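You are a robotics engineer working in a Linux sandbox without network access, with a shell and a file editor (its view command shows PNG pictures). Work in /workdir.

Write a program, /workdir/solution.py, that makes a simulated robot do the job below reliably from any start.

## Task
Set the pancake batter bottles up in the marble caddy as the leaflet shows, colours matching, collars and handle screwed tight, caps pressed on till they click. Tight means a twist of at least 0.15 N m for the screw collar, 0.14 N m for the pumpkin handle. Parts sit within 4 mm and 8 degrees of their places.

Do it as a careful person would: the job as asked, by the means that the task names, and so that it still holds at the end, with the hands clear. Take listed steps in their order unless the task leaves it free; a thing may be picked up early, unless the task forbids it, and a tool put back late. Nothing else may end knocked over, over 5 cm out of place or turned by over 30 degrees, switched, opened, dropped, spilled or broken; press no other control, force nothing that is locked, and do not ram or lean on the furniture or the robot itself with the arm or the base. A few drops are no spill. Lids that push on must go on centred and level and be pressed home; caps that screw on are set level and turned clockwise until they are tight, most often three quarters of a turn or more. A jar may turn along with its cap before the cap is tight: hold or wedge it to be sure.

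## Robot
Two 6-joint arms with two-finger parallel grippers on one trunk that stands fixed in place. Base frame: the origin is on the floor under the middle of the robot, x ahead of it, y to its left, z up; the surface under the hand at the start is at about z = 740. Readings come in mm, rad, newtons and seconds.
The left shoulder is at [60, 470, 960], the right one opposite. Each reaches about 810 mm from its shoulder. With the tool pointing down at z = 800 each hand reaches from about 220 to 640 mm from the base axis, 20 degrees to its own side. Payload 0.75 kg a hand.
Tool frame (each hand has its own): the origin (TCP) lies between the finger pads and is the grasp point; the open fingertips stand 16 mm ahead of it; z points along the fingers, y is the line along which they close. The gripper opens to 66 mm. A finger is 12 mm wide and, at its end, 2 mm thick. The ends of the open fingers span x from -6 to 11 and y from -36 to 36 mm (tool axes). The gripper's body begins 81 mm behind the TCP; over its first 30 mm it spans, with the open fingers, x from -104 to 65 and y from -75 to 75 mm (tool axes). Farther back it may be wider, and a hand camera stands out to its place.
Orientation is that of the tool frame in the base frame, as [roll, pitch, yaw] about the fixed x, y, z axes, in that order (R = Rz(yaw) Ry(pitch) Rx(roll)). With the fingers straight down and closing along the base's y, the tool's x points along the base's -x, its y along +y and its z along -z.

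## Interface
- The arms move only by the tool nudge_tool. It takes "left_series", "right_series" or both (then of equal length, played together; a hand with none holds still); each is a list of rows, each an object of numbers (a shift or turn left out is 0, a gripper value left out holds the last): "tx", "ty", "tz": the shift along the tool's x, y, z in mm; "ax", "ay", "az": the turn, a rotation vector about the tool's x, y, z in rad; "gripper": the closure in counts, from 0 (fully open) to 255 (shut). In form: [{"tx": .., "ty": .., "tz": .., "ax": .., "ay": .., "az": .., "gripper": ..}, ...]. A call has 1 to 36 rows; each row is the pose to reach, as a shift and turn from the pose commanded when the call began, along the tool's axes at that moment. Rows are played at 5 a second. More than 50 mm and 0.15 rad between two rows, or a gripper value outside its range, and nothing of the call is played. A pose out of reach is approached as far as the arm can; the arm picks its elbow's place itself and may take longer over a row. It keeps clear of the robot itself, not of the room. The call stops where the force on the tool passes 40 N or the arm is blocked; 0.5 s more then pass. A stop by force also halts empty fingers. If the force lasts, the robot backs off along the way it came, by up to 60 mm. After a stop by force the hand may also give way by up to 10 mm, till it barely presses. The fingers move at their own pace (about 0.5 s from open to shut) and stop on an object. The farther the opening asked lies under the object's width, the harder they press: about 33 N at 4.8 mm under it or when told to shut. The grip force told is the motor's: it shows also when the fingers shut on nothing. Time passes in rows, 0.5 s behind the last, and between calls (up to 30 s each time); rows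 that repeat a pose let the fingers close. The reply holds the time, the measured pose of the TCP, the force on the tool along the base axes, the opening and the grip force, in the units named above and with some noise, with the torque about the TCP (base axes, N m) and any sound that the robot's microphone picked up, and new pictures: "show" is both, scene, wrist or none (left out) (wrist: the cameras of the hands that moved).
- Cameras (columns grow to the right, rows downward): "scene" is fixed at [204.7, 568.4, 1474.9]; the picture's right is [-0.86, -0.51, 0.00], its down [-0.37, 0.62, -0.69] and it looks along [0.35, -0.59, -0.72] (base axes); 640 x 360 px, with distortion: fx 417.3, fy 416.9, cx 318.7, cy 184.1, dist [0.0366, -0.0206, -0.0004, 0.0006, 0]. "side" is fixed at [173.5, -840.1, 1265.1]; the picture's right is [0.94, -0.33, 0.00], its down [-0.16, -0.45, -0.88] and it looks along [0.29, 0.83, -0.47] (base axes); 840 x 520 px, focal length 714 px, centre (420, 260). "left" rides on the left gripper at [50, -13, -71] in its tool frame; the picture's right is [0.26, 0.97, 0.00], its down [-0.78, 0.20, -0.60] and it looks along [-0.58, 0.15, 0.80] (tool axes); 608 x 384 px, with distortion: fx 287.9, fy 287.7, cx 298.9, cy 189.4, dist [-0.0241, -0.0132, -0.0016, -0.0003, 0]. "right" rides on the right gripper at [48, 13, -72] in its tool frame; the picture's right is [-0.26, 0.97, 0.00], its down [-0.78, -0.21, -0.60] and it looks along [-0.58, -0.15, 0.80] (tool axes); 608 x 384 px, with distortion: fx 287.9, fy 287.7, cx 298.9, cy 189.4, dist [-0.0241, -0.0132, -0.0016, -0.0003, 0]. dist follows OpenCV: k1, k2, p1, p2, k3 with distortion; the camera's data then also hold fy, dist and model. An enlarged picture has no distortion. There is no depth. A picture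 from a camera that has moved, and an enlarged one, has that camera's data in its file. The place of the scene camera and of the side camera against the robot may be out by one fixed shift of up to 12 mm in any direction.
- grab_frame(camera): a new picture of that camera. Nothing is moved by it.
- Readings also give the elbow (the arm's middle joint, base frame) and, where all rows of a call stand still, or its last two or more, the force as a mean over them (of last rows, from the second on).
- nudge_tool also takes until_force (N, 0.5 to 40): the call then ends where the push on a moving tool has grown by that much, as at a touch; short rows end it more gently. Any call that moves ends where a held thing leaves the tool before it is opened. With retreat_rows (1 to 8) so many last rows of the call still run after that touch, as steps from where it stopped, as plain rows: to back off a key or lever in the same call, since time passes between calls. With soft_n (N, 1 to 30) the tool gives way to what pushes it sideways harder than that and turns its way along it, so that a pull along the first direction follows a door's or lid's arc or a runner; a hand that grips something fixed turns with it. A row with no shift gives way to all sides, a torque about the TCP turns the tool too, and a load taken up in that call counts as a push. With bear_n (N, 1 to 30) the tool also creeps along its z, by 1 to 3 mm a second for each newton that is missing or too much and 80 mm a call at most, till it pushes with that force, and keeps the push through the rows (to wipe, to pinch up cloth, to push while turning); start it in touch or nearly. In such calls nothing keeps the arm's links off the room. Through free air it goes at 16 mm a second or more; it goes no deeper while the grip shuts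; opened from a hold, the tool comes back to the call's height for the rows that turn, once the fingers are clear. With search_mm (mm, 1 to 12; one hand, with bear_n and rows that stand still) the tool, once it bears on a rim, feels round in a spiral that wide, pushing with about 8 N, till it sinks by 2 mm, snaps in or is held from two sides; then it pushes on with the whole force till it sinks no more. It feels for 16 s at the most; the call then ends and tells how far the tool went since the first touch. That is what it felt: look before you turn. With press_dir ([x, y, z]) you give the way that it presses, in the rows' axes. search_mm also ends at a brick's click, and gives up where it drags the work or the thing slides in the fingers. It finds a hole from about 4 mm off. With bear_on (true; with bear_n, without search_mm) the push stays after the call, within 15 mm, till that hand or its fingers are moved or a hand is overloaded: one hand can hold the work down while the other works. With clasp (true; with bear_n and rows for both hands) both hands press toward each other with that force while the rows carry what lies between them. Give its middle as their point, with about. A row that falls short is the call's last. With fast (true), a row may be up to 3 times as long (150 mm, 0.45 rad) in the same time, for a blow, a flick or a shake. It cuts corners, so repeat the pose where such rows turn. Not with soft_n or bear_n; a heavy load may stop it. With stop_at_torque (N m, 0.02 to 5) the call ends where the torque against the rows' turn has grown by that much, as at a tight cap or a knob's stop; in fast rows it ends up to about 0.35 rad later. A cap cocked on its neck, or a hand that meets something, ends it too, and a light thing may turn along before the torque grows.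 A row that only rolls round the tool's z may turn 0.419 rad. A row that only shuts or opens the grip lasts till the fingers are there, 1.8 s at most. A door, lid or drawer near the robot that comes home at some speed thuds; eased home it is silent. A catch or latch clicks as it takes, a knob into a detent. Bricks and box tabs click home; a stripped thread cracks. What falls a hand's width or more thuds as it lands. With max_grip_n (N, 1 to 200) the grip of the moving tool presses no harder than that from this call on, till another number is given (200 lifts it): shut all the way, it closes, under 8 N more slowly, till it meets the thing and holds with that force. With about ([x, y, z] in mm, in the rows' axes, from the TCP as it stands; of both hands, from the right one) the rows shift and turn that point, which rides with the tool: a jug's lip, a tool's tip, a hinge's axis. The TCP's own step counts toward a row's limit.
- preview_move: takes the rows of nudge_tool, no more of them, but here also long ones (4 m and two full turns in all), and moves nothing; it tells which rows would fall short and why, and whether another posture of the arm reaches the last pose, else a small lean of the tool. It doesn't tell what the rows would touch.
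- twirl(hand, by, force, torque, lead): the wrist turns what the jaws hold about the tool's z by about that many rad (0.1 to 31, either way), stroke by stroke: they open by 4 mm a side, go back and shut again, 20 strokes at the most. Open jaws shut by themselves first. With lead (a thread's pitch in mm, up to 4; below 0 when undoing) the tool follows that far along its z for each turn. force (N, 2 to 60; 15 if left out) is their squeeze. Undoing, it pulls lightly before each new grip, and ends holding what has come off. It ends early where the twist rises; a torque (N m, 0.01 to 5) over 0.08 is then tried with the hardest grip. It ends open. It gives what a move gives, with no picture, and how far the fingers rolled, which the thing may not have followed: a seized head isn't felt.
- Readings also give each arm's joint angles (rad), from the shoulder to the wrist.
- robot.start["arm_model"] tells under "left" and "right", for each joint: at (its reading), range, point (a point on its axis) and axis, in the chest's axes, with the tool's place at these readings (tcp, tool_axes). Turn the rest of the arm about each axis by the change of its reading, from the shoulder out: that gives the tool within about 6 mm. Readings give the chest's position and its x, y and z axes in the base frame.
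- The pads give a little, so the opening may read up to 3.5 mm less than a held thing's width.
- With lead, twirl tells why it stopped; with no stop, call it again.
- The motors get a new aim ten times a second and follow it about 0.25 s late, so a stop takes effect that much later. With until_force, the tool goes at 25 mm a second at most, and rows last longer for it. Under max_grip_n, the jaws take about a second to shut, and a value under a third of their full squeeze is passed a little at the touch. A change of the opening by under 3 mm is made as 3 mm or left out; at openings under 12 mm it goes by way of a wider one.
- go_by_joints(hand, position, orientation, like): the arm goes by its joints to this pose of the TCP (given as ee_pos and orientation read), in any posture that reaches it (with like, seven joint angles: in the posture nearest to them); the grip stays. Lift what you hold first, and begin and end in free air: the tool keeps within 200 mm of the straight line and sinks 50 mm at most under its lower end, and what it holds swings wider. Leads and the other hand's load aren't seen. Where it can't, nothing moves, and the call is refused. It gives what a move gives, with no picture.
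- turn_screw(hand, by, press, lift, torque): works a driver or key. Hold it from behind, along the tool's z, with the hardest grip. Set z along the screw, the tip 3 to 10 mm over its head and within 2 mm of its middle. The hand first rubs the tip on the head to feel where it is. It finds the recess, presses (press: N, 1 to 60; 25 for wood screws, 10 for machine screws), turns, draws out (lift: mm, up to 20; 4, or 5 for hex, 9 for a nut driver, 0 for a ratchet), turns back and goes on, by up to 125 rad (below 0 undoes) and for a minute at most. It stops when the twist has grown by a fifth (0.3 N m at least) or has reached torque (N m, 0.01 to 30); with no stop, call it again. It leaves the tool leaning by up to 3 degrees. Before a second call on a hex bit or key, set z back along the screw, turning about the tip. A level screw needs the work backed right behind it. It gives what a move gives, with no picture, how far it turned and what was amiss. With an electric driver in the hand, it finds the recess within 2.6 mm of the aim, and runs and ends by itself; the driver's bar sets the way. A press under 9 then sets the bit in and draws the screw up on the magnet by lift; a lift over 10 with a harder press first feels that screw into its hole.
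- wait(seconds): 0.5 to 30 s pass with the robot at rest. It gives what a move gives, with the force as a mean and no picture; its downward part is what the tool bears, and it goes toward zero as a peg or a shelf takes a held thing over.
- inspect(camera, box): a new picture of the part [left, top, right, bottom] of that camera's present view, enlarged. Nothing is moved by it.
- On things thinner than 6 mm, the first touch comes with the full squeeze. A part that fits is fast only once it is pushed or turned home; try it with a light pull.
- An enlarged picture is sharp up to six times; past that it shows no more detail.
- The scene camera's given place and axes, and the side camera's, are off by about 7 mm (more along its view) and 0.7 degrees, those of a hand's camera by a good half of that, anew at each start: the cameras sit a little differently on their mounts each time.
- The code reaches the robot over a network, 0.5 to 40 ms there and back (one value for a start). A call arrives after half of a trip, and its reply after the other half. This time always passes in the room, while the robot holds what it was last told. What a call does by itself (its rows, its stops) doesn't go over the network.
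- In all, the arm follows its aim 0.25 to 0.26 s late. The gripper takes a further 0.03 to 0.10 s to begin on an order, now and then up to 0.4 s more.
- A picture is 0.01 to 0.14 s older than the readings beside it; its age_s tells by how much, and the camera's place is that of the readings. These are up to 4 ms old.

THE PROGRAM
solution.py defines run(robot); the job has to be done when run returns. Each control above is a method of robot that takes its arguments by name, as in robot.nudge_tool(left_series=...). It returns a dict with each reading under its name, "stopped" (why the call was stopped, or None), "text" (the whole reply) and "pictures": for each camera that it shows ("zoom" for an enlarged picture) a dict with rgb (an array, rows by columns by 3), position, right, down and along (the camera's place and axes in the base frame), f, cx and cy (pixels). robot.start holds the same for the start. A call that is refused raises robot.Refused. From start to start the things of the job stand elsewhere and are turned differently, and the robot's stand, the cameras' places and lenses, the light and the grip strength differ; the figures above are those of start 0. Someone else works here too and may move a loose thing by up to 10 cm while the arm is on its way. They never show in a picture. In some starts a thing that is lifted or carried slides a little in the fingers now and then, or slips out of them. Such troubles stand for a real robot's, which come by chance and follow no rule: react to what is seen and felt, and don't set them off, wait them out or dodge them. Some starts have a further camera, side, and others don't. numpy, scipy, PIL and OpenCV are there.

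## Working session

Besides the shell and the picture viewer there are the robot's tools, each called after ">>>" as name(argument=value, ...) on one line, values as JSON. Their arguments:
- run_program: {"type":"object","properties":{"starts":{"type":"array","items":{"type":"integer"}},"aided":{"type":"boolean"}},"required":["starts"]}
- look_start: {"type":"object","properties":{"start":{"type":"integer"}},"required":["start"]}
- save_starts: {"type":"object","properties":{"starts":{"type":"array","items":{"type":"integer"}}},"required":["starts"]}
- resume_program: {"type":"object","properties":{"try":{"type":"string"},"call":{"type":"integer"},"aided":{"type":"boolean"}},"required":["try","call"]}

Start 0 reads:
time_s: 0.0
left_ee_pos: [277.3, 81.9, 1055.9]
left_orientation: [3.124, -0.01, 3.138]
left_force: [0.2, 0.0, 1.1]
left_ft_torque: [0.0, -0.03, -0.01]
left_grip_width: 66.0
left_finger_force: 0.1
left_joint angles: [1.059, 0.319, 0.0, 1.152, 0.002, 1.691, 1.054]
left_elbow: [133.9, 338.9, 1226.2]
right_ee_pos: [412.4, -214.2, 981.5]
right_orientation: [-3.129, -0.016, -3.136]
right_force: [-1.1, 0.3, 0.2]
right_ft_torque: [0.03, -0.01, 0.0]
right_grip_width: 66.0
right_finger_force: 0.0
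right_joint angles: [0.628, 0.291, 0.0, 1.443, 0.0, 1.428, 0.623]
right_elbow: [176.0, -386.2, 1230.0]
chest position: [0.1, -0.1, 960.0]
chest axes: [[1.0, 0.0004, 0.0], [-0.0004, 1.0, 0.0], [0.0, 0.0, 1.0]]
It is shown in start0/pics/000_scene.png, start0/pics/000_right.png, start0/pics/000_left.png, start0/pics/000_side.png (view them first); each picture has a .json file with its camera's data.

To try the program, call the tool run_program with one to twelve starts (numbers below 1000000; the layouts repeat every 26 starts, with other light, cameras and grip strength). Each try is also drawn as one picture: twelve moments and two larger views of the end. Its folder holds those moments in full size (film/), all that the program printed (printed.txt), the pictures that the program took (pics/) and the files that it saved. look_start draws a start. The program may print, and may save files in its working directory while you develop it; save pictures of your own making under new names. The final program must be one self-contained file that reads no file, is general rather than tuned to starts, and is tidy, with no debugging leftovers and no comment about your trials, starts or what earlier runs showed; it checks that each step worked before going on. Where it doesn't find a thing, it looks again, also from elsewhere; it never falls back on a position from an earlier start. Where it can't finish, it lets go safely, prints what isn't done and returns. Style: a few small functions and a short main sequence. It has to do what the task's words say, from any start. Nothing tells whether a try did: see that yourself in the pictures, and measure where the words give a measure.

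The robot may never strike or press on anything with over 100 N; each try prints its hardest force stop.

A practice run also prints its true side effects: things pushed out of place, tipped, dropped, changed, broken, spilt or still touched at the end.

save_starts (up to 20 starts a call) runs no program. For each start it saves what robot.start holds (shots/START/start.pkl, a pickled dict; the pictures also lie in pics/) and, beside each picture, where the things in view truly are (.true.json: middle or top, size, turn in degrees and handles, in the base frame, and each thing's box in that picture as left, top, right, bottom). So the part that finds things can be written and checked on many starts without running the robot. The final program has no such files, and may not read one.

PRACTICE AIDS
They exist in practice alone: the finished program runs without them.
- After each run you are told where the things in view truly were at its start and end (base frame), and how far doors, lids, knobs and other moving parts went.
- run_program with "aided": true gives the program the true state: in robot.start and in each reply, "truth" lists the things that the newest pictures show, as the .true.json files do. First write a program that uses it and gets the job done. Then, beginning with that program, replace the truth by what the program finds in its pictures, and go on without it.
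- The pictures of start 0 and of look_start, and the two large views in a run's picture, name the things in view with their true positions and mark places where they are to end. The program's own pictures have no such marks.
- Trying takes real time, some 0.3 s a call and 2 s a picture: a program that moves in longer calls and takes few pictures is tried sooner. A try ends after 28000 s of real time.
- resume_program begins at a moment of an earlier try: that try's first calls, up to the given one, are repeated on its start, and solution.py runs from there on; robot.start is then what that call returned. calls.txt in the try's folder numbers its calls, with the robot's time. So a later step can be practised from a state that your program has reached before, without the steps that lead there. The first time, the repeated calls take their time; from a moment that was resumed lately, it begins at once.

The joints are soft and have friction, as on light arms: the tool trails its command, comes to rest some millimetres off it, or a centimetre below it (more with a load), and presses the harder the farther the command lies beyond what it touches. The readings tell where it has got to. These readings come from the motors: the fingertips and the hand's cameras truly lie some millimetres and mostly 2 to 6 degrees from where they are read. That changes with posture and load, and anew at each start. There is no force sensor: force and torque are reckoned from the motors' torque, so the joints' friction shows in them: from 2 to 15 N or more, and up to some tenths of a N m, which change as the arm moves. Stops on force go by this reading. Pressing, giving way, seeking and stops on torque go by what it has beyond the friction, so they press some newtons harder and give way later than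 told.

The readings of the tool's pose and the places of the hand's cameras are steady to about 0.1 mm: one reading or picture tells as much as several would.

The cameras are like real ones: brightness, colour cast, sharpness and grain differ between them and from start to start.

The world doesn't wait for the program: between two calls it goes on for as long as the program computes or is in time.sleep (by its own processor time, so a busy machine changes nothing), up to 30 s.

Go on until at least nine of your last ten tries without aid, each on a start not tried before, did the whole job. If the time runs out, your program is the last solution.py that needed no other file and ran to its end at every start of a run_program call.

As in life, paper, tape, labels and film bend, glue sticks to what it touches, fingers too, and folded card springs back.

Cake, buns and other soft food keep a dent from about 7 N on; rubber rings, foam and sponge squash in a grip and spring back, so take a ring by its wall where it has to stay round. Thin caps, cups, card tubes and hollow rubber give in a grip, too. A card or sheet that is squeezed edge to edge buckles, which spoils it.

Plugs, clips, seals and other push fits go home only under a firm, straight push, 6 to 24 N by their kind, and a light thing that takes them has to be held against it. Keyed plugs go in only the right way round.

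```bash
cd /workdir; ls -laR . | head -50; for f in start0/pics/*.json; do echo $f; cat $f; echo; done; nproc; python3 -V
```

```text
.:
total 16
drwxr-xr-x  4 agent agent 4096 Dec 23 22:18 .
drwxr-xr-x 22 root  root  4096 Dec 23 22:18 ..
drwxr-xr-x  2 agent agent 4096 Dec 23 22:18 pics
drwxr-xr-x  3 agent agent 4096 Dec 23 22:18 start0

./pics:
total 8
drwxr-xr-x 2 agent agent 4096 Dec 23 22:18 .
drwxr-xr-x 4 agent agent 4096 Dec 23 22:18 ..

./start0:
total 12
drwxr-xr-x 3 agent agent 4096 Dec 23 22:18 .
drwxr-xr-x 4 agent agent 4096 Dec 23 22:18 ..
drwxr-xr-x 2 agent agent 4096 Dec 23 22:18 pics

./start0/pics:
total 1676
drwxr-xr-x 2 agent agent   4096 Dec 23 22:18 .
drwxr-xr-x 3 agent agent   4096 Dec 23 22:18 ..
-rw-r--r-- 1 agent agent    274 Jan  1  1970 000_left.json
-rw-r--r-- 1 agent agent 350428 Jan  1  1970 000_left.png
-rw-r--r-- 1 agent agent    280 Jan  1  1970 000_right.json
-rw-r--r-- 1 agent agent 338157 Jan  1  1970 000_right.png
-rw-r--r-- 1 agent agent    274 Jan  1  1970 000_scene.json
-rw-r--r-- 1 agent agent 377193 Jan  1  1970 000_scene.png
-rw-r--r-- 1 agent agent    194 Jan  1  1970 000_side.json
-rw-r--r-- 1 agent agent 617766 Jan  1  1970 000_side.png
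start0/pics/000_left.json
{"position": [228.4, 67.7, 1127.5], "right": [-0.2517, 0.9676, 0.0205], "down": [0.7832, 0.1912, 0.5916], "along": [0.5685, 0.165, -0.8059], "f": 287.9, "cx": 298.9, "cy": 189.4, "fy": 287.7, "dist": [-0.0241, -0.0132, -0.0016, -0.0003, 0], "model": "radial", "age_s": 0.02}
start0/pics/000_right.json
{"position": [365.1, -200.6, 1055.2], "right": [0.2515, 0.9678, -0.0157], "down": [0.7863, -0.1948, 0.5864], "along": [0.5644, -0.1598, -0.8099], "f": 287.9, "cx": 298.9, "cy": 189.4, "fy": 287.7, "dist": [-0.0241, -0.0132, -0.0016, -0.0003, 0], "model": "radial", "age_s": 0.045}
start0/pics/000_scene.json
{"position": [204.7, 568.4, 1474.9], "right": [-0.8598, -0.5106, 0.0], "down": [-0.369, 0.6213, -0.6912], "along": [0.353, -0.5943, -0.7226], "f": 417.3, "cx": 318.7, "cy": 184.1, "fy": 416.9, "dist": [0.0366, -0.0206, -0.0004, 0.0006, 0], "model": "radial", "age_s": 0.041}
start0/pics/000_side.json
{"position": [173.5, -840.1, 1265.1], "right": [0.9435, -0.3314, 0.0], "down": [-0.1574, -0.4481, -0.88], "along": [0.2916, 0.8303, -0.475], "f": 714.3, "cx": 420.0, "cy": 260.0, "age_s": 0.037}
2
Python 3.13.15
```

View /workdir/start0/pics/000_scene.png

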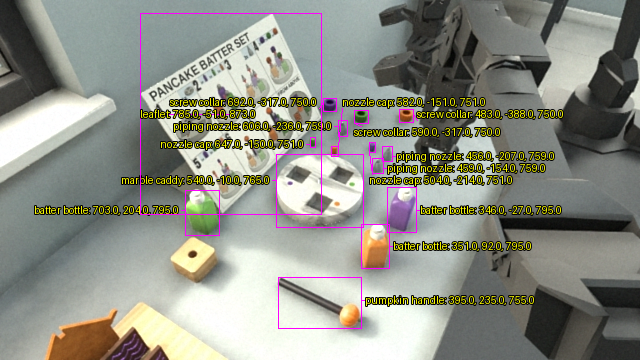

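View /workdir/start0/pics/000_side.png

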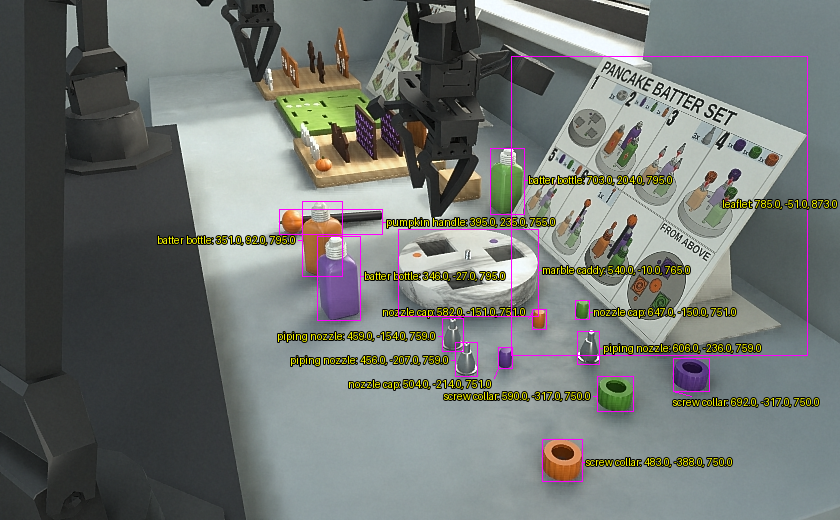

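View /workdir/start0/pics/000_left.png

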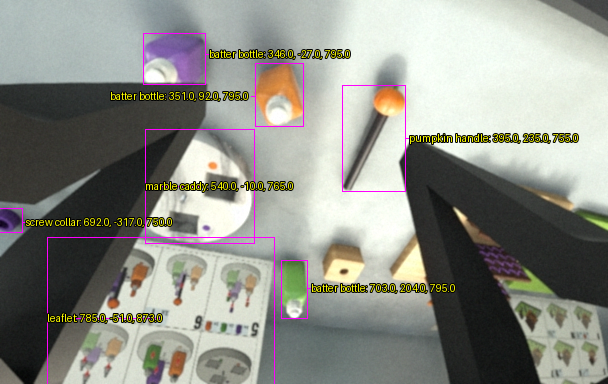

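View /workdir/start0/pics/000_right.png

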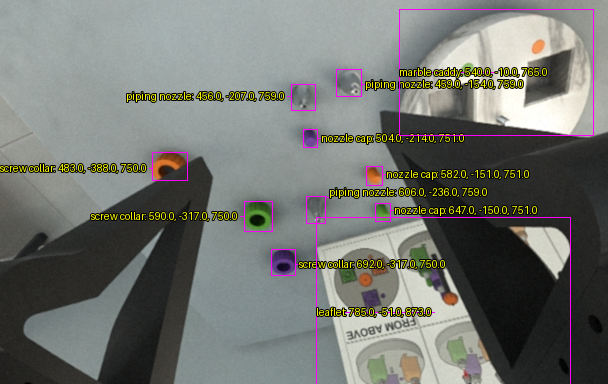

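>>> save_starts(starts=[0,1,2,3,4,5,6,7,8,9,10,11,12])

```text
shots/0: start.pkl, pics/000_scene.true.json, pics/000_right.true.json, pics/000_left.true.json, pics/000_side.true.json
shots/1: start.pkl, pics/000_scene.true.json, pics/000_right.true.json, pics/000_left.true.json, pics/000_side.true.json
shots/2: start.pkl, pics/000_scene.true.json, pics/000_right.true.json, pics/000_left.true.json, pics/000_side.true.json
shots/3: start.pkl, pics/000_scene.true.json, pics/000_right.true.json, pics/000_left.true.json, pics/000_side.true.json
shots/4: start.pkl, pics/000_scene.true.json, pics/000_right.true.json, pics/000_left.true.json, pics/000_side.true.json
shots/5: start.pkl, pics/000_scene.true.json, pics/000_right.true.json, pics/000_left.true.json, pics/000_side.true.json
shots/6: start.pkl, pics/000_scene.true.json, pics/000_right.true.json, pics/000_left.true.json, pics/000_side.true.json
shots/7: start.pkl, pics/000_scene.true.json, pics/000_right.true.json, pics/000_left.true.json, pics/000_side.true.json
shots/8: start.pkl, pics/000_scene.true.json, pics/000_right.true.json, pics/000_left.true.json, pics/000_side.true.json
shots/9: start.pkl, pics/000_scene.true.json, pics/000_right.true.json, pics/000_left.true.json, pics/000_side.true.json
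shots/10: start.pkl, pics/000_scene.true.json, pics/000_right.true.json, pics/000_left.true.json, pics/000_side.true.json
shots/11: start.pkl, pics/000_scene.true.json, pics/000_right.true.json, pics/000_left.true.json, pics/000_side.true.json
shots/12: start.pkl, pics/000_scene.true.json, pics/000_right.true.json, pics/000_left.true.json, pics/000_side.true.json
```

```bash
cd /workdir; ls -R shots/0; cat shots/0/pics/000_scene.true.json; echo; python3 -c "
import pickle
d=pickle.load(open('shots/0/start.pkl','rb'))
for k,v in d.items():
    if k=='pictures':
        for c,p in v.items(): print(c,{a:(b.shape if hasattr(b,'shape') and a=='rgb' else b) for a,b in p.items()})
    else: print(k,repr(v))
"; pip list 2>/dev/null
```

```text
shots/0:
pics
start.pkl

shots/0/pics:
000_left.json
000_left.png
000_left.true.json
000_right.json
000_right.png
000_right.true.json
000_scene.json
000_scene.png
000_scene.true.json
000_side.json
000_side.png
000_side.true.json
{"time_s": 0.0, "things": [{"name": "batter bottle", "centre": [351.0, 92.0, 795.0], "size": [44.0, 44.0, 110.0], "yaw": -144.0, "tilt": 0, "foot_top_z": [740.0, 850.0], "box": [361, 224, 389, 268]}, {"name": "piping nozzle", "centre": [606.0, -236.0, 759.0], "size": [26.0, 26.0, 38.0], "yaw": 133.0, "tilt": 0, "foot_top_z": [740.0, 778.0], "box": [338, 120, 347, 136]}, {"name": "batter bottle", "centre": [703.0, 204.0, 795.0], "size": [44.0, 44.0, 110.0], "yaw": 6.0, "tilt": 0, "foot_top_z": [740.0, 850.0], "box": [185, 190, 219, 235]}, {"name": "piping nozzle", "centre": [459.0, -154.0, 759.0], "size": [26.0, 26.0, 38.0], "yaw": -93.0, "tilt": 0, "foot_top_z": [740.0, 778.0], "box": [372, 158, 383, 173]}, {"name": "batter bottle", "centre": [346.0, -27.0, 795.0], "size": [44.0, 44.0, 110.0], "yaw": -175.0, "tilt":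 0, "foot_top_z": [740.0, 850.0], "box": [387, 187, 416, 232]}, {"name": "piping nozzle", "centre": [456.0, -207.0, 759.0], "size": [26.0, 26.0, 38.0], "yaw": 137.0, "tilt": 0, "foot_top_z": [740.0, 778.0], "box": [382, 146, 392, 161]}, {"name": "screw collar", "centre": [483.0, -388.0, 750.0], "size": [38.0, 38.0, 20.0], "yaw": -132.0, "tilt": 0, "foot_top_z": [740.0, 760.0], "box": [399, 109, 413, 122]}, {"name": "nozzle cap", "centre": [582.0, -151.0, 751.0], "size": [16.0, 16.0, 21.0], "yaw": 147.0, "tilt": 0, "foot_top_z": [740.0, 761.0], "box": [331, 146, 338, 156]}, {"name": "screw collar", "centre": [590.0, -317.0, 750.0], "size": [38.0, 38.0, 20.0], "yaw": -23.0, "tilt": 0, "foot_top_z": [740.0, 760.0], "box": [354, 110, 368, 123]}, {"name": "nozzle cap", "centre": [647.0, -150.0, 751.0], "size": [16.0, 16.0, 21.0], "yaw": 147.0, "tilt": 0, "foot_top_z": [740.0, 761.0], "box": [310, 137, 315, 147]}, {"name": "screw collar", "centre": [692.0, -317.0, 750.0], "size": [38.0, 38.0, 20.0], "yaw": 48.0, "tilt": 0, "foot_top_z": [740.0, 760.0], "box": [323, 98, 336, 111]}, {"name": "nozzle cap", "centre": [504.0, -214.0, 751.0], "size": [16.0, 16.0, 21.0], "yaw": -144.0, "tilt": 0, "foot_top_z": [740.0, 761.0], "box": [369, 142, 375, 152]}, {"name": "pumpkin handle", "centre": [395.0, 235.0, 755.0], "size": [42.0, 42.0, 175.0], "yaw": -87.0, "tilt": 85, "foot_top_z": [720.0, 790.0], "box": [278, 277, 361, 328]}, {"name": "marble caddy", "centre": [540.0, -10.0, 765.0], "size": [200.0, 200.0, 50.0], "yaw": -90.0, "tilt": 0, "foot_top_z": [740.0, 790.0], "box": [276, 154, 363, 227]}, {"name": "leaflet", "centre": [785.0, -51.0, 873.0], "size": [420.0, 193.0, 265.0], "yaw": -91.0, "tilt": 0, "foot_top_z": [740.0, 1005.0], "box": [140, 13, 321, 214]}]}
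stopped None
text 'time_s: 0.0\nleft_ee_pos: [277.3, 81.9, 1055.9]\nleft_orientation: [3.124, -0.01, 3.138]\nleft_force: [0.2, 0.0, 1.1]\nleft_ft_torque: [0.0, -0.03, -0.01]\nleft_grip_width: 66.0\nleft_finger_force: 0.1\nleft_joint angles: [1.059, 0.319, 0.0, 1.152, 0.002, 1.691, 1.054]\nleft_elbow: [133.9, 338.9, 1226.2]\nright_ee_pos: [412.4, -214.2, 981.5]\nright_orientation: [-3.129, -0.016, -3.136]\nright_force: [-1.1, 0.3, 0.2]\nright_ft_torque: [0.03, -0.01, 0.0]\nright_grip_width: 66.0\nright_finger_force: 0.0\nright_joint angles: [0.628, 0.291, 0.0, 1.443, 0.0, 1.428, 0.623]\nright_elbow: [176.0, -386.2, 1230.0]\nchest position: [0.1, -0.1, 960.0]\nchest axes: [[1.0, 0.0004, 0.0], [-0.0004, 1.0, 0.0], [0.0, 0.0, 1.0]]'
time_s 0.0
left_ee_pos [277.3, 81.9, 1055.9]
left_orientation [3.124, -0.01, 3.138]
left_force [0.2, 0.0, 1.1]
left_ft_torque [0.0, -0.03, -0.01]
left_grip_width 66.0
left_finger_force 0.1
left_joint angles [1.059, 0.319, 0.0, 1.152, 0.002, 1.691, 1.054]
left_elbow [133.9, 338.9, 1226.2]
right_ee_pos [412.4, -214.2, 981.5]
right_orientation [-3.129, -0.016, -3.136]
right_force [-1.1, 0.3, 0.2]
right_ft_torque [0.03, -0.01, 0.0]
right_grip_width 66.0
right_finger_force 0.0
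right_joint angles [0.628, 0.291, 0.0, 1.443, 0.0, 1.428, 0.623]
right_elbow [176.0, -386.2, 1230.0]
chest position [0.1, -0.1, 960.0]
chest axes [[1.0, 0.0004, 0.0], [-0.0004, 1.0, 0.0], [0.0, 0.0, 1.0]]
scene {'position': array([ 204.7,  568.4, 1474.9]), 'right': array([-0.8598, -0.5106,  0.    ]), 'down': array([-0.369 ,  0.6213, -0.6912]), 'along': array([ 0.353 , -0.5943, -0.7226]), 'f': 417.3, 'cx': 318.7, 'cy': 184.1, 'fy': 416.9, 'dist': array([ 0.0366, -0.0206, -0.0004,  0.0006,  0.    ]), 'model': 'radial', 'age_s': 0.041, 'rgb': (360, 640, 3)}
right {'position': array([ 365.1, -200.6, 1055.2]), 'right': array([ 0.2515,  0.9678, -0.0157]), 'down': array([ 0.7863, -0.1948,  0.5864]), 'along': array([ 0.5644, -0.1598, -0.8099]), 'f': 287.9, 'cx': 298.9, 'cy': 189.4, 'fy': 287.7, 'dist': array([-0.0241, -0.0132, -0.0016, -0.0003,  0.    ]), 'model': 'radial', 'age_s': 0.045, 'rgb': (384, 608, 3)}
left {'position': array([ 228.4,   67.7, 1127.5]), 'right': array([-0.2517,  0.9676,  0.0205]), 'down': array([0.7832, 0.1912, 0.5916]), 'along': array([ 0.5685,  0.165 , -0.8059]), 'f': 287.9, 'cx': 298.9, 'cy': 189.4, 'fy': 287.7, 'dist': array([-0.0241, -0.0132, -0.0016, -0.0003,  0.    ]), 'model': 'radial', 'age_s': 0.02, 'rgb': (384, 608, 3)}
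side {'position': array([ 173.5, -840.1, 1265.1]), 'right': array([ 0.9435, -0.3314,  0.    ]), 'down': array([-0.1574, -0.4481, -0.88  ]), 'along': array([ 0.2916,  0.8303, -0.475 ]), 'f': 714.3, 'cx': 420.0, 'cy': 260.0, 'age_s': 0.037, 'rgb': (520, 840, 3)}
arm_model {'left': {'at': [1.05994, 0.31922, 0.0, 1.15262, 0.00087, 1.69087, 1.05505], 'range': [[-3.05433, 3.05433], [-1.81514, 1.22173], [0.0, 0.0], [0.03491, 3.10669], [-3.05433, 3.05433], [-1.8326, 2.19911], [-3.05433, 3.05433]], 'point': [[60.0, 470.0, -48.0], [60.0, 470.0, 0.0], [60.0, 470.0, 0.0], [133.7, 338.5, 266.1], [231.0, 164.9, 285.9], [279.6, 78.1, 295.7], [278.5, 80.0, 191.0]], 'axis': [[0.0, 0.0, -1.0], [0.8724, 0.4889, 0.0], [0.0, 0.0, 0.0], [0.8724, 0.4889, 0.0], [-0.4865, 0.8681, -0.0987], [0.8724, 0.4888, -0.0009], [0.0112, -0.0181, 0.9998]], 'slides': [False, False, False, False, False, False, False], 'tcp': [277.5, 81.7, 96.0], 'tool_axes': [[-0.9999, 0.0042, 0.0104], [0.0044, 0.9998, 0.0181], [-0.0104, 0.0181, -0.9998]]}, 'right': {'at': [0.62849, 0.2913, 0.0, 1.44339, -0.00052, 1.42716, 0.62308], 'range': [[-3.05433, 3.05433], [-1.81514, 1.22173], [0.0, 0.0], [0.03491, 3.10669], [-3.05433, 3.05433], [-1.8326, 2.19911], [-3.05433, 3.05433]], 'point': [[60.0, -470.0, -48.1], [60.0, -470.0, 0.0], [60.0, -470.0, 0.0], [175.8, -385.8, 270.3], [335.5, -269.8, 237.6], [415.3, -211.8, 221.3], [413.6, -213.1, 116.6]], 'axis': [[0.0, 0.0, 1.0], [-0.5879, 0.8089, 0.0], [0.0, 0.0, 0.0], [-0.5879, 0.8089, 0.0], [0.7981, 0.58, -0.1632], [-0.588, 0.8089, -0.0004], [-0.0162, -0.0123, -0.9998]], 'slides': [False, False, False, False, False, False, False], 'tcp': [412.1, -214.3, 21.6], 'tool_axes': [[-0.9999, -0.0046, 0.0155], [-0.0047, 0.9999, -0.0122], [-0.0154, -0.0123, -0.9998]]}}
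```

>>> save_starts(starts=[13,14,15,16,17,18,19,20,21,22,23,24,25])

```text
shots/13: start.pkl, pics/000_scene.true.json, pics/000_right.true.json, pics/000_left.true.json, pics/000_side.true.json
shots/14: start.pkl, pics/000_scene.true.json, pics/000_right.true.json, pics/000_left.true.json, pics/000_side.true.json
shots/15: start.pkl, pics/000_scene.true.json, pics/000_right.true.json, pics/000_left.true.json, pics/000_side.true.json
shots/16: start.pkl, pics/000_scene.true.json, pics/000_right.true.json, pics/000_left.true.json, pics/000_side.true.json
shots/17: start.pkl, pics/000_scene.true.json, pics/000_right.true.json, pics/000_left.true.json, pics/000_side.true.json
shots/18: start.pkl, pics/000_scene.true.json, pics/000_right.true.json, pics/000_left.true.json, pics/000_side.true.json
shots/19: start.pkl, pics/000_scene.true.json, pics/000_right.true.json, pics/000_left.true.json, pics/000_side.true.json
shots/20: start.pkl, pics/000_scene.true.json, pics/000_right.true.json, pics/000_left.true.json, pics/000_side.true.json
shots/21: start.pkl, pics/000_scene.true.json, pics/000_right.true.json, pics/000_left.true.json, pics/000_side.true.json
shots/22: start.pkl, pics/000_scene.true.json, pics/000_right.true.json, pics/000_left.true.json, pics/000_side.true.json
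shots/23: start.pkl, pics/000_scene.true.json, pics/000_right.true.json, pics/000_left.true.json, pics/000_side.true.json
shots/24: start.pkl, pics/000_scene.true.json, pics/000_right.true.json, pics/000_left.true.json, pics/000_side.true.json
shots/25: start.pkl, pics/000_scene.true.json, pics/000_right.true.json, pics/000_left.true.json, pics/000_side.true.json
```

```bash
cd /workdir; mkdir -p tools tmp; cat > tools/layouts.py <<'E'
import json,glob,pickle,numpy as np
from PIL import Image
for s in range(26):
    th={}
    for f in glob.glob(f'shots/{s}/pics/*.true.json'):
        for t in json.load(open(f))['things']:
            th[(t['name'],tuple(t['centre']))]=t
    d=pickle.load(open(f'shots/{s}/start.pkl','rb'))
    print('==',s,list(d['pictures']),d['left_ee_pos'],d['right_ee_pos'],d['chest position'],d['arm_model']['left']['point'][1])
    names=sorted(set(k[0] for k in th))
    for n in names:
        print('   ',n,' '.join(f"({t['centre'][0]:.0f},{t['centre'][1]:.0f},{t['centre'][2]:.0f}|{t['yaw']:.0f})" for k,t in th.items() if k[0]==n), set(tuple(t['size']) for k,t in th.items() if k[0]==n))
E
python3 tools/layouts.py | head -120
```

```text
== 0 ['scene', 'right', 'left', 'side'] [277.3, 81.9, 1055.9] [412.4, -214.2, 981.5] [0.1, -0.1, 960.0] [60.0, 470.0, 0.0]
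    batter bottle (351,92,795|-144) (703,204,795|6) (346,-27,795|-175) {(44.0, 44.0, 110.0)}
    leaflet (785,-51,873|-91) {(420.0, 193.0, 265.0)}
    marble caddy (540,-10,765|-90) {(200.0, 200.0, 50.0)}
    nozzle cap (582,-151,751|147) (647,-150,751|147) (504,-214,751|-144) {(16.0, 16.0, 21.0)}
    piping nozzle (606,-236,759|133) (459,-154,759|-93) (456,-207,759|137) {(26.0, 26.0, 38.0)}
    pumpkin handle (395,235,755|-87) {(42.0, 42.0, 175.0)}
    screw collar (483,-388,750|-132) (590,-317,750|-23) (692,-317,750|48) {(38.0, 38.0, 20.0)}
== 1 ['scene', 'right', 'left', 'side'] [260.1, 129.5, 1074.3] [335.6, -108.2, 1010.0] [0.1, -0.0, 959.9] [60.0, 470.0, 0.0]
    batter bottle (361,332,795|172) (510,255,795|100) (375,62,795|-166) {(44.0, 44.0, 110.0)}
    marble caddy (540,90,765|-90) {(200.0, 200.0, 50.0)}
    nozzle cap (586,-295,751|-88) (600,-143,751|-58) (348,-54,751|-12) {(16.0, 16.0, 21.0)}
    piping nozzle (421,276,759|102) (258,-83,759|39) (545,-46,759|-79) {(26.0, 26.0, 38.0)}
    pumpkin handle (735,413,755|43) {(42.0, 42.0, 175.0)}
    screw collar (490,-210,750|153) (470,-98,750|39) (693,-198,750|154) {(38.0, 38.0, 20.0)}
== 2 ['scene', 'right', 'left', 'side'] [384.9, 160.4, 960.8] [368.8, -194.7, 1001.2] [-0.0, -0.0, 960.0] [60.0, 470.0, 0.0]
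    batter bottle (483,230,795|-19) (645,88,795|6) (511,81,795|-99) {(44.0, 44.0, 110.0)}
    handle rest (650,240,760|-90) {(64.0, 64.0, 40.0)}
    marble caddy (540,-60,765|-90) {(200.0, 200.0, 50.0)}
    nozzle cap (657,-285,751|145) (406,-68,751|-8) (469,-195,751|-101) {(16.0, 16.0, 21.0)}
    piping nozzle (348,-40,759|173) (264,-213,759|-124) (587,-299,759|122) {(26.0, 26.0, 38.0)}
    pumpkin handle (567,241,755|165) {(42.0, 42.0, 175.0)}
    screw collar (627,-408,750|7) (318,-327,750|143) (385,-186,750|-96) {(38.0, 38.0, 20.0)}
    sugar pumpkin (430,390,769|-90) {(32.0, 32.0, 45.0)}
== 3 ['scene', 'right', 'left', 'side'] [392.7, 210.3, 995.0] [332.8, -116.6, 982.2] [0.0, 0.1, 960.1] [60.0, 470.0, 0.0]
    batter bottle (666,242,795|-35) (525,330,795|-14) (468,433,795|-165) {(44.0, 44.0, 110.0)}
    handle rest (700,390,760|-90) {(64.0, 64.0, 40.0)}
    marble caddy (590,90,765|-90) {(200.0, 200.0, 50.0)}
    nozzle cap (562,-46,751|-166) (446,-200,751|16) (508,-174,751|151) {(16.0, 16.0, 21.0)}
    piping nozzle (477,-63,759|64) (399,49,759|138) (436,-14,759|-6) {(26.0, 26.0, 38.0)}
    pumpkin handle (625,358,755|-154) {(42.0, 42.0, 175.0)}
    screw collar (682,-174,750|-87) (621,-287,750|141) (540,-261,750|88) {(38.0, 38.0, 20.0)}
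    sugar pumpkin (480,540,769|-90) {(32.0, 32.0, 45.0)}
== 4 ['scene', 'right', 'left', 'side'] [269.1, 107.4, 1062.3] [371.8, -189.1, 1019.2] [-0.1, -0.1, 960.0] [60.0, 470.0, 0.0]
    batter bottle (760,318,795|119) (554,164,795|49) (337,64,795|-43) {(44.0, 44.0, 110.0)}
    marble caddy (540,-10,765|-90) {(200.0, 200.0, 50.0)}
    nozzle cap (566,-167,751|52) (433,-163,751|-136) (584,-250,751|4) {(16.0, 16.0, 21.0)}
    piping nozzle (467,-241,759|90) (490,-150,759|-167) (701,-345,759|154) {(26.0, 26.0, 38.0)}
    pumpkin handle (338,226,755|4) {(42.0, 42.0, 175.0)}
    screw collar (546,-307,750|160) (326,-230,750|-25) (322,-10,750|-156) {(38.0, 38.0, 20.0)}
== 5 ['scene', 'right', 'left', 'side'] [392.6, 250.2, 1052.5] [322.3, -144.2, 1030.7] [0.1, 0.0, 960.1] [60.0, 470.0, 0.0]
    batter bottle (472,301,795|138) (758,290,795|9) (566,297,795|-97) {(44.0, 44.0, 110.0)}
    handle rest (650,390,760|-90) {(64.0, 64.0, 40.0)}
    marble caddy (540,90,765|-90) {(200.0, 200.0, 50.0)}
    nozzle cap (503,-36,751|162) (586,-83,751|-153) (480,-76,751|-170) {(16.0, 16.0, 21.0)}
    piping nozzle (524,-129,759|-73) (460,-179,759|-40) (303,13,759|-142) {(26.0, 26.0, 38.0)}
    pumpkin handle (745,428,755|-7) {(42.0, 42.0, 175.0)}
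    screw collar (586,-237,750|38) (363,-115,750|143) (380,136,750|-13) {(38.0, 38.0, 20.0)}
    sugar pumpkin (430,540,769|-90) {(32.0, 32.0, 45.0)}
== 6 ['scene', 'right', 'left', 'side'] [325.4, 138.4, 998.9] [259.2, -129.8, 1090.9] [-0.0, 0.0, 959.9] [60.0, 470.0, 0.0]
    batter bottle (514,201,795|-56) (422,141,795|-61) (396,257,795|33) {(44.0, 44.0, 110.0)}
    handle rest (650,290,760|-90) {(64.0, 64.0, 40.0)}
    marble caddy (540,-10,765|-90) {(200.0, 200.0, 50.0)}
    nozzle cap (724,-327,751|-62) (608,-220,751|-10) (288,-201,751|69) {(16.0, 16.0, 21.0)}
    piping nozzle (589,-159,759|-3) (353,-48,759|76) (541,-243,759|-31) {(26.0, 26.0, 38.0)}
    pumpkin handle (538,367,766|36) {(42.0, 42.0, 175.0)}
    screw collar (415,-231,750|-72) (445,-161,750|148) (473,-301,750|113) {(38.0, 38.0, 20.0)}
    sugar pumpkin (404,435,769|-86) {(32.0, 32.0, 45.0)}
== 7 ['scene', 'right', 'left', 'side'] [372.5, 187.9, 981.4] [272.3, -95.2, 1056.4] [0.1, 0.0, 960.0] [60.0, 470.0, 0.0]
    batter bottle (446,340,795|124) (569,241,795|162) (639,262,795|-90) {(44.0, 44.0, 110.0)}
    handle rest (650,340,760|-90) {(64.0, 64.0, 40.0)}
    marble caddy (540,40,765|-90) {(200.0, 200.0, 50.0)}
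    nozzle cap (560,-176,751|-46) (396,-20,751|-91) (562,-300,751|128) {(16.0, 16.0, 21.0)}
    piping nozzle (647,-312,759|172) (408,-210,759|-136) (648,-169,759|77) {(26.0, 26.0, 38.0)}
    pumpkin handle (385,160,755|2) {(42.0, 42.0, 175.0)}
    screw collar (475,-321,750|16) (302,-161,750|-178) (504,-119,750|87) {(38.0, 38.0, 20.0)}
    sugar pumpkin (430,490,769|-90) {(32.0, 32.0, 45.0)}
== 8 ['scene', 'right', 'left', 'side'] [326.4, 137.0, 1002.5] [383.2, -163.7, 981.8] [-0.1, -0.1, 960.3] [60.0, 470.0, 0.0]
    batter bottle (374,293,795|-137) (352,30,795|139) (546,186,795|42) {(44.0, 44.0, 110.0)}
    leaflet (791,-46,873|-88) {(420.0, 193.0, 265.0)}
    marble caddy (540,-10,765|-90) {(200.0, 200.0, 50.0)}
    nozzle cap (358,-60,751|-87) (699,-323,751|118) (643,-340,751|-150) {(16.0, 16.0, 21.0)}
    piping nozzle (627,-150,759|8) (351,-343,759|23) (433,-307,759|84) {(26.0, 26.0, 38.0)}
    pumpkin handle (731,304,755|-9) {(42.0, 42.0, 175.0)}
    screw collar (516,-149,750|78) (546,-219,750|49) (279,-158,750|132) {(38.0, 38.0, 20.0)}
    sugar pumpkin (430,440,769|-90) {(32.0, 32.0, 45.0)}
== 9 ['scene', 'right', 'left', 'side'] [345.5, 236.6, 1082.1] [340.4, -89.4, 1036.6] [-0.0, -0.1, 960.1] [60.0, 470.0, 0.0]
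    batter bottle (375,276,795|98) (480,358,795|24) (389,136,795|-176) {(44.0, 44.0, 110.0)}
    marble caddy (540,90,765|-90) {(200.0, 200.0, 50.0)}
    nozzle cap (386,-171,751|36) (542,-222,751|-140) (362,-129,751|-160) {(16.0, 16.0, 21.0)}
    piping nozzle (615,-185,759|-25) (433,-89,759|-31) (484,-93,759|-6) {(26.0, 26.0, 38.0)}
    pumpkin handle (575,327,755|169) {(42.0, 42.0, 175.0)}
    screw collar (291,-29,750|-64) (318,134,750|102) (565,-107,750|-136) {(38.0, 38.0, 20.0)}
    sugar pumpkin (430,540,769|-90) {(32.0, 32.0, 45.0)}
== 10 ['scene', 'right', 'left', 'side'] [336.8, 108.3, 1039.1] [348.2, -231.1, 1036.0] [0.1, 0.1, 960.0] [60.0, 470.0, 0.0]
    batter bottle (378,-37,795|106) (641,161,795|123) (515,166,795|-89) {(44.0, 44.0, 110.0)}
    marble caddy (540,-10,765|-90) {(200.0, 200.0, 50.0)}
    nozzle cap (648,-385,751|-36) (405,-225,751|-105) (453,-138,751|35) {(16.0, 16.0, 21.0)}
    piping nozzle (531,-159,759|104) (615,-172,759|-177) (310,-174,759|-121) {(26.0, 26.0, 38.0)}
    pumpkin handle (568,358,755|-78) {(42.0, 42.0, 175.0)}
    screw collar (636,-278,750|-63) (321,28,750|101) (453,-338,750|-171) {(38.0, 38.0, 20.0)}
    sugar pumpkin (430,440,769|-90) {(32.0, 32.0, 45.0)}
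== 11 ['scene', 'right', 'left', 'side'] [285.0, 49.0, 1037.8] [378.0, -303.2, 1062.5] [-0.0, 0.0, 960.0] [60.0, 470.0, 0.0]
    batter bottle (614,90,795|-114) (576,305,795|-102) (537,238,795|-178) {(44.0, 44.0, 110.0)}
    marble caddy (590,-60,765|-90) {(200.0, 200.0, 50.0)}
    nozzle cap (404,-228,751|-26) (539,-265,751|39) (671,-264,751|-34) {(16.0, 16.0, 21.0)}
    piping nozzle (388,-25,759|124) (352,-296,759|50) (675,-380,759|-137) {(26.0, 26.0, 38.0)}
    pumpkin handle (641,154,755|-95) {(42.0, 42.0, 175.0)}
    screw collar (577,-208,750|-13) (621,-285,750|13) (382,-121,750|-40) {(38.0, 38.0, 20.0)}
== 12 ['scene', 'right', 'left', 'side'] [344.4, 74.3, 958.8] [350.0, -228.0, 1016.4] [-0.1, 0.0, 959.9] [60.0, 470.0, 0.0]
    batter bottle (344,112,795|96) (516,366,795|-62) (405,252,795|-132) {(44.0, 44.0, 110.0)}
    handle rest (650,340,760|-90) {(64.0, 64.0, 40.0)}
    leaflet (762,34,873|-89) {(420.0, 193.0, 265.0)}
    marble caddy (540,40,765|-90) {(200.0, 200.0, 50.0)}
    nozzle cap (621,-118,751|95) (367,-251,751|107) (400,-90,751|53) {(16.0, 16.0, 21.0)}
    piping nozzle (625,-210,759|-69) (600,-265,759|23) (534,-221,759|7) {(26.0, 26.0, 38.0)}
    pumpkin handle (558,199,755|-127) {(42.0, 42.0, 175.0)}
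    screw collar (616,-354,750|35) (424,-151,750|-92) (447,-267,750|-171) {(38.0, 38.0, 20.0)}
== 13 ['scene', 'right', 'left', 'side'] [409.2, 211.7, 993.0] [325.3, -715.8, 993.3] [0.0, -0.0, 959.9] [60.0, 470.0, 0.0]
    batter bottle (360,158,795|126) (508,414,795|-38) (404,365,795|-32) {(44.0, 44.0, 110.0)}
    handle rest (650,390,760|-90) {(64.0, 64.0, 40.0)}
    marble caddy (540,90,765|-90) {(200.0, 200.0, 50.0)}
    nozzle cap (525,-281,751|-14) (461,-197,751|-93) (657,-54,751|-8) {(16.0, 16.0, 21.0)}
    piping nozzle (607,-123,759|-44) (644,-235,759|-151) (626,-286,759|124) {(26.0, 26.0, 38.0)}
    pumpkin handle (615,289,755|-63) {(42.0, 42.0, 175.0)}
    screw collar (338,-85,750|10) (438,-113,750|71) (704,-205,750|-121) {(38.0, 38.0, 20.0)}
    sugar pumpkin (430,540,769|-90) {(32.0, 32.0, 45.0)}
== 14 ['scene', 'right', 'left', 'side'] [272.3, 98.6, 1056.0] [263.6, -119.3, 1090.3] [0.0, -0.1, 959.9] [60.0, 470.0, 0.0]
    batter bottle (445,136,795|-135) (541,196,795|78) (497,300,795|-46) {(44.0, 44.0, 110.0)}
    marble caddy (540,-60,765|-90) {(200.0, 200.0, 50.0)}Exception ignored on flushing sys.stdout:
BrokenPipeError: [Errno 32] Broken pipe
```

```bash
cd /workdir; python3 -c "
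from PIL import Image
for k,rng in enumerate([range(0,9),range(9,18),range(18,26)]):
    W=Image.new('RGB',(1920,1080))
    for i,s in enumerate(rng):
        W.paste(Image.open(f'shots/{s}/pics/000_scene.png'),((i%3)*640,(i//3)*360))
    W.save(f'tmp/m{k}.png')
"
```

```text
(no output)
```

View /workdir/tmp/m0.png

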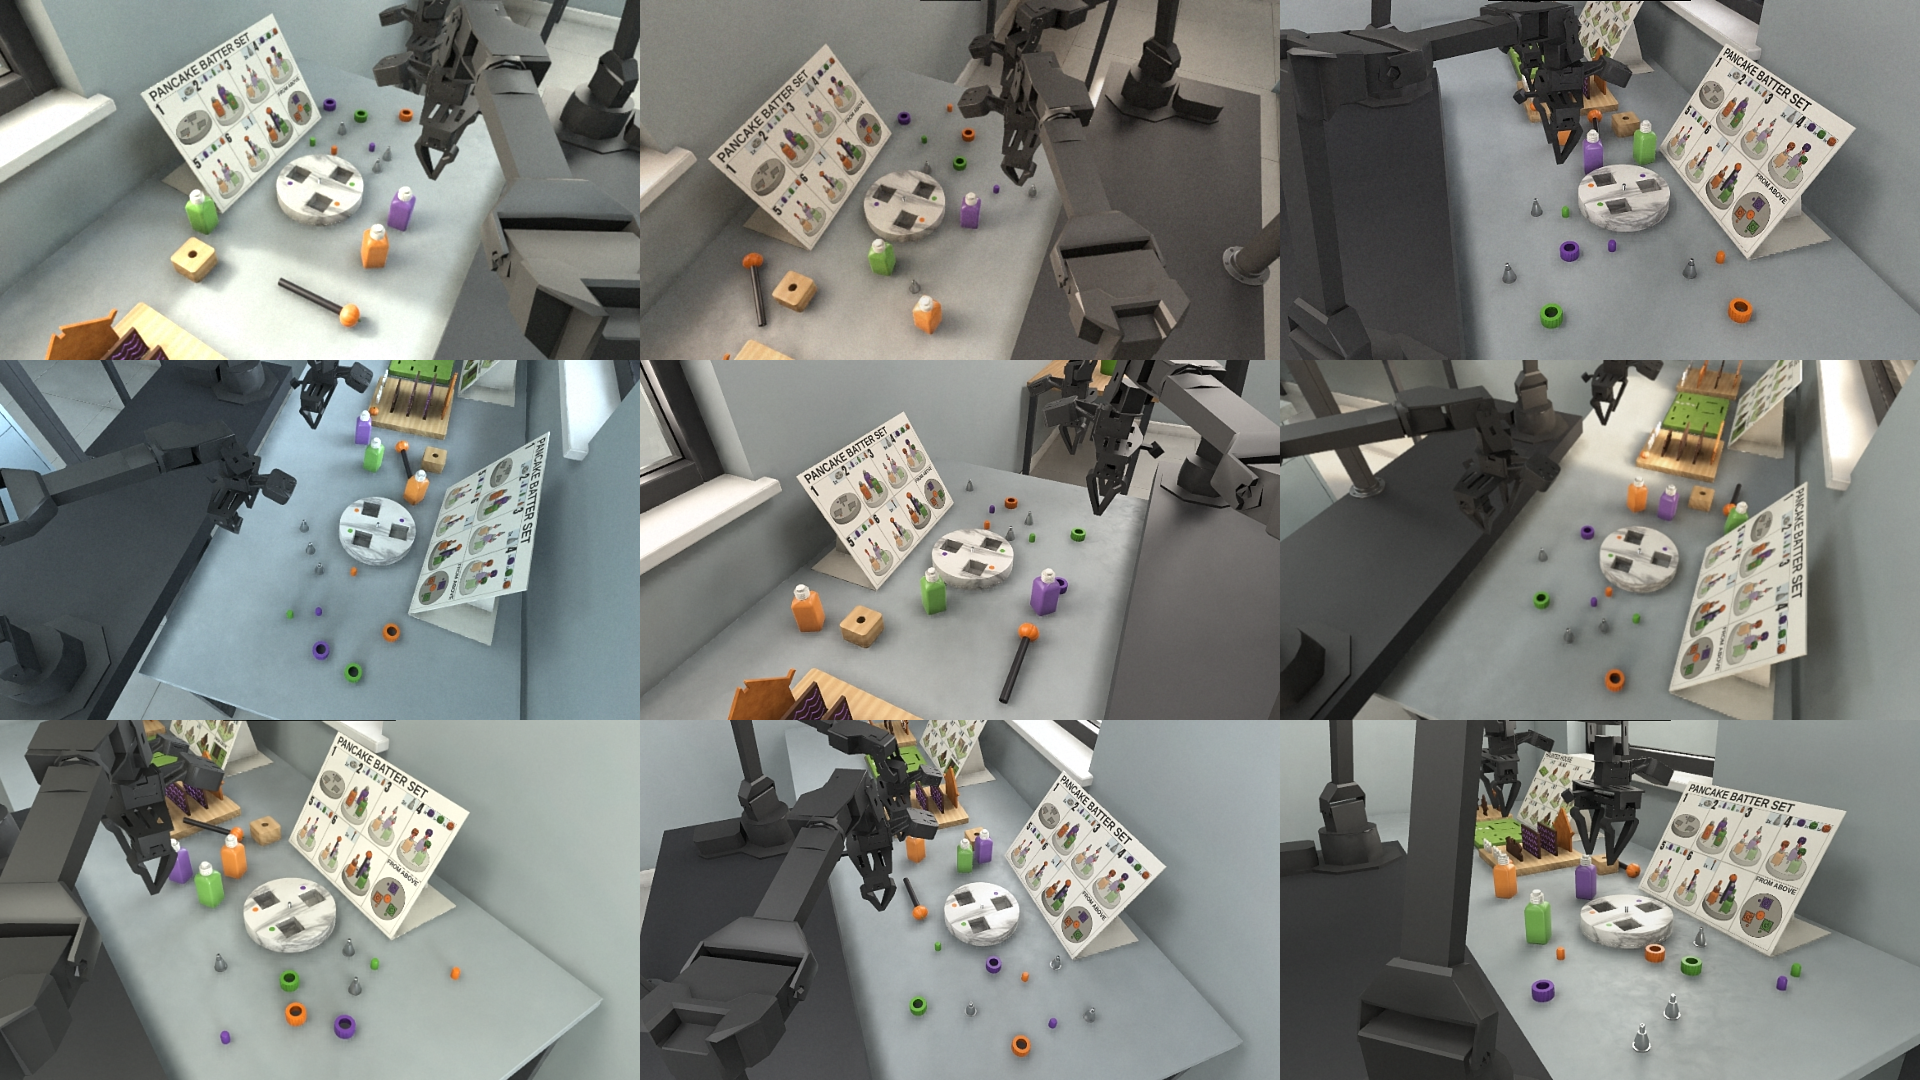

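```bash
cd /workdir; python3 tools/layouts.py | tail -n +119 | sed 's/{.*//' | grep -v -e leaflet -e sugar
cat > solution.py <<'E'
import numpy as np
def run(robot):
    print([m for m in dir(robot) if not m.startswith('_')])
    for cam,box in [('side',[510,50,810,360]),('side',[580,60,720,190]),('side',[670,100,810,240]),('side',[520,140,660,280]),('side',[600,210,740,350]),('side',[395,215,545,325]),('side',[290,195,390,325]),('side',[430,295,620,385]),('side',[530,350,720,490]),('side',[270,150,500,250])]:
        r=robot.inspect(camera=cam,box=box)
        p=r['pictures']['zoom']
        print({k:(v.shape if k=='rgb' else v) for k,v in p.items()})
    print(r['text'])
E
```

```text
    batter bottle (445,136,795|-135) (541,196,795|78) (497,300,795|-46) 
    marble caddy (540,-60,765|-90) 
    nozzle cap (458,-457,751|154) (393,-134,751|63) (517,-292,751|-33) 
    piping nozzle (436,213,759|-68) (659,-299,759|135) (314,-144,759|-44) 
    pumpkin handle (757,266,755|-131) 
    screw collar (572,-271,750|136) (347,-15,750|62) (457,-240,750|93) 
== 15 ['scene', 'right', 'left', 'side'] [336.7, 106.0, 992.1] [388.3, -240.5, 1011.4] [-0.0, 0.0, 960.0] [60.0, 470.0, 0.0]
    batter bottle (726,286,795|52) (484,109,795|2) (376,-100,795|79) 
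    handle rest (650,190,760|-90) 
    marble caddy (540,-110,765|-90) 
    nozzle cap (359,-484,751|104) (405,-173,751|-29) (432,-450,751|87) 
    piping nozzle (345,-335,759|73) (474,-267,759|169) (496,-375,759|105) 
    pumpkin handle (427,192,755|-98) 
    screw collar (327,-234,750|117) (417,-322,750|-83) (716,-348,750|83) 
== 16 ['scene', 'right', 'left', 'side'] [334.5, 114.0, 1017.2] [362.0, -208.4, 1033.0] [-0.1, -0.0, 959.9] [60.0, 470.0, 0.0]
    batter bottle (389,12,795|166) (512,417,795|84) (795,380,795|-18) 
    marble caddy (540,90,765|-90) 
    nozzle cap (623,-200,751|36) (673,-171,751|-167) (645,-51,751|-10) 
    piping nozzle (499,-91,759|80) (277,-127,759|-27) (412,-131,759|98) 
    pumpkin handle (492,262,755|-16) 
    screw collar (556,-251,750|-23) (285,-7,750|41) (371,223,750|17) 
== 17 ['scene', 'right', 'left', 'side'] [326.3, 137.0, 1054.5] [263.6, -118.7, 1075.9] [-0.1, 0.1, 959.9] [60.0, 470.0, 0.0]
    batter bottle (610,367,795|-101) (356,116,795|-147) (574,255,795|35) 
    marble caddy (540,-10,765|-90) 
    nozzle cap (436,-151,751|-26) (607,-204,751|4) (527,-190,751|124) 
    piping nozzle (469,-250,759|174) (347,-91,759|-99) (376,-225,759|106) 
    pumpkin handle (423,273,755|-79) 
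    screw collar (726,-336,750|-43) (563,-283,750|72) (423,-400,750|135) 
== 18 ['scene', 'right', 'left', 'side'] [331.6, 121.3, 1030.1] [360.0, -211.6, 1048.5] [-0.0, -0.0, 960.0] [60.0, 470.0, 0.0]
    batter bottle (487,147,795|165) (785,235,795|30) (740,341,795|-159) 
    marble caddy (540,-10,765|-90) 
    nozzle cap (442,-195,751|-151) (518,-170,751|118) (628,-154,751|90) 
    piping nozzle (647,-342,759|-95) (385,-58,759|117) (573,-173,759|152) 
    pumpkin handle (418,278,766|-47) 
    roof biscuit (432,443,792|-97) 
    screw collar (452,-272,750|36) (277,-48,750|-16) (522,-300,750|80) 
== 19 ['scene', 'right', 'left', 'side'] [335.6, 109.8, 1010.1] [319.8, -150.3, 1047.0] [-0.2, 0.0, 960.0] [60.0, 470.0, 0.0]
    batter bottle (336,34,795|163) (433,147,795|-51) (618,158,795|-118) 
    handle rest (650,290,760|-90) 
    marble caddy (540,-10,765|-90) 
    nozzle cap (549,-387,751|-23) (611,-186,751|173) (370,-189,751|59) 
    piping nozzle (458,-142,759|-96) (608,-225,759|170) (530,-183,759|7) 
    pumpkin handle (397,294,755|-89) 
    screw collar (374,-100,750|31) (623,-344,750|-64) (442,-323,750|149) 
== 20 ['scene', 'right', 'left', 'side'] [268.1, 110.5, 1065.8] [367.8, -197.5, 1019.1] [0.1, -0.0, 960.0] [60.0, 470.0, 0.0]
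    batter bottle (432,194,795|-77) (464,297,795|-120) (530,149,795|53) 
    marble caddy (540,-10,765|-90) 
    nozzle cap (527,-304,751|1) (488,-220,751|-40) (331,-248,751|-74) 
    piping nozzle (382,58,759|-3) (414,-338,759|33) (472,-385,759|-144) 
    pumpkin handle (685,225,755|129) 
    screw collar (329,-117,750|18) (631,-314,750|176) (593,-233,750|38) 
== 21 ['scene', 'right', 'left', 'side'] [361.8, 208.3, 987.7] [336.7, -105.0, 1045.3] [-0.0, 0.3, 960.2] [60.0, 470.0, 0.0]
    batter bottle (394,174,795|-20) (509,284,795|11) (630,257,795|-97) 
    handle rest (650,340,760|-90) 
    marble caddy (540,40,765|-90) 
    nozzle cap (545,-197,751|-68) (603,-181,751|-61) (641,-141,751|-8) 
    piping nozzle (447,-117,759|33) (359,-24,759|18) (512,-148,759|-33) 
    pumpkin handle (344,346,755|114) 
    screw collar (489,-296,750|106) (383,-153,750|16) (425,-345,750|21) 
== 22 ['scene', 'right', 'left', 'side'] [382.7, 267.8, 1071.5] [349.6, -37.1, 1004.2] [-0.1, -0.0, 960.0] [60.0, 470.0, 0.0]
    batter bottle (419,310,795|-102) (478,241,795|-75) (599,307,795|79) 
    handle rest (650,390,760|-90) 
    marble caddy (540,90,765|-90) 
    nozzle cap (649,-189,751|26) (419,-110,751|11) (538,-253,751|-117) 
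    piping nozzle (417,-244,759|-163) (562,-119,759|60) (487,-245,759|163) 
    pumpkin handle (741,331,755|-47) 
    screw collar (399,206,750|92) (385,110,750|60) (362,-67,750|-90) 
== 23 ['scene', 'right', 'left', 'side'] [332.7, 120.8, 1020.1] [364.1, -204.2, 1033.4] [0.0, 0.2, 959.9] [60.0, 470.0, 0.0]
    batter bottle (397,197,795|-123) (499,312,795|-1) (472,175,795|-8) 
    handle rest (650,290,760|-90) 
    marble caddy (540,-10,765|-90) 
    nozzle cap (689,-368,751|-176) (748,-327,751|68) (369,-220,751|-177) 
    piping nozzle (598,-274,759|-32) (427,-327,759|-53) (417,-243,759|51) 
    pumpkin handle (592,155,755|-163) 
    screw collar (539,-189,750|-13) (525,-353,750|-17) (653,-183,750|-159) 
== 24 ['scene', 'right', 'left', 'side'] [319.5, 153.2, 1048.3] [412.3, -221.8, 987.6] [0.2, 0.1, 959.9] [60.0, 470.0, 0.0]
    batter bottle (393,93,795|86) (474,319,795|-39) (503,419,795|19) 
    marble caddy (540,90,765|-90) 
    nozzle cap (429,-145,751|38) (515,-299,751|47) (284,18,751|18) 
    piping nozzle (647,-68,759|-106) (395,-272,759|-95) (449,-74,759|91) 
    pumpkin handle (787,344,755|-153) 
    screw collar (340,-4,750|123) (588,-167,750|171) (446,-202,750|174) 
== 25 ['scene', 'right', 'left', 'side'] [339.9, 97.5, 1032.5] [321.5, -147.7, 1049.4] [0.1, 0.1, 960.0] [60.0, 470.0, 0.0]
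    batter bottle (464,155,795|-16) (572,224,795|13) (387,325,795|-26) 
    marble caddy (540,-10,765|-90) 
    nozzle cap (639,-138,751|-39) (558,-184,751|18) (554,-246,751|-108) 
    piping nozzle (416,-268,759|-15) (634,-243,759|-79) (473,-200,759|-10) 
    pumpkin handle (310,134,755|77) 
    screw collar (387,36,750|-39) (464,-424,750|9) (351,-92,750|104) 
```

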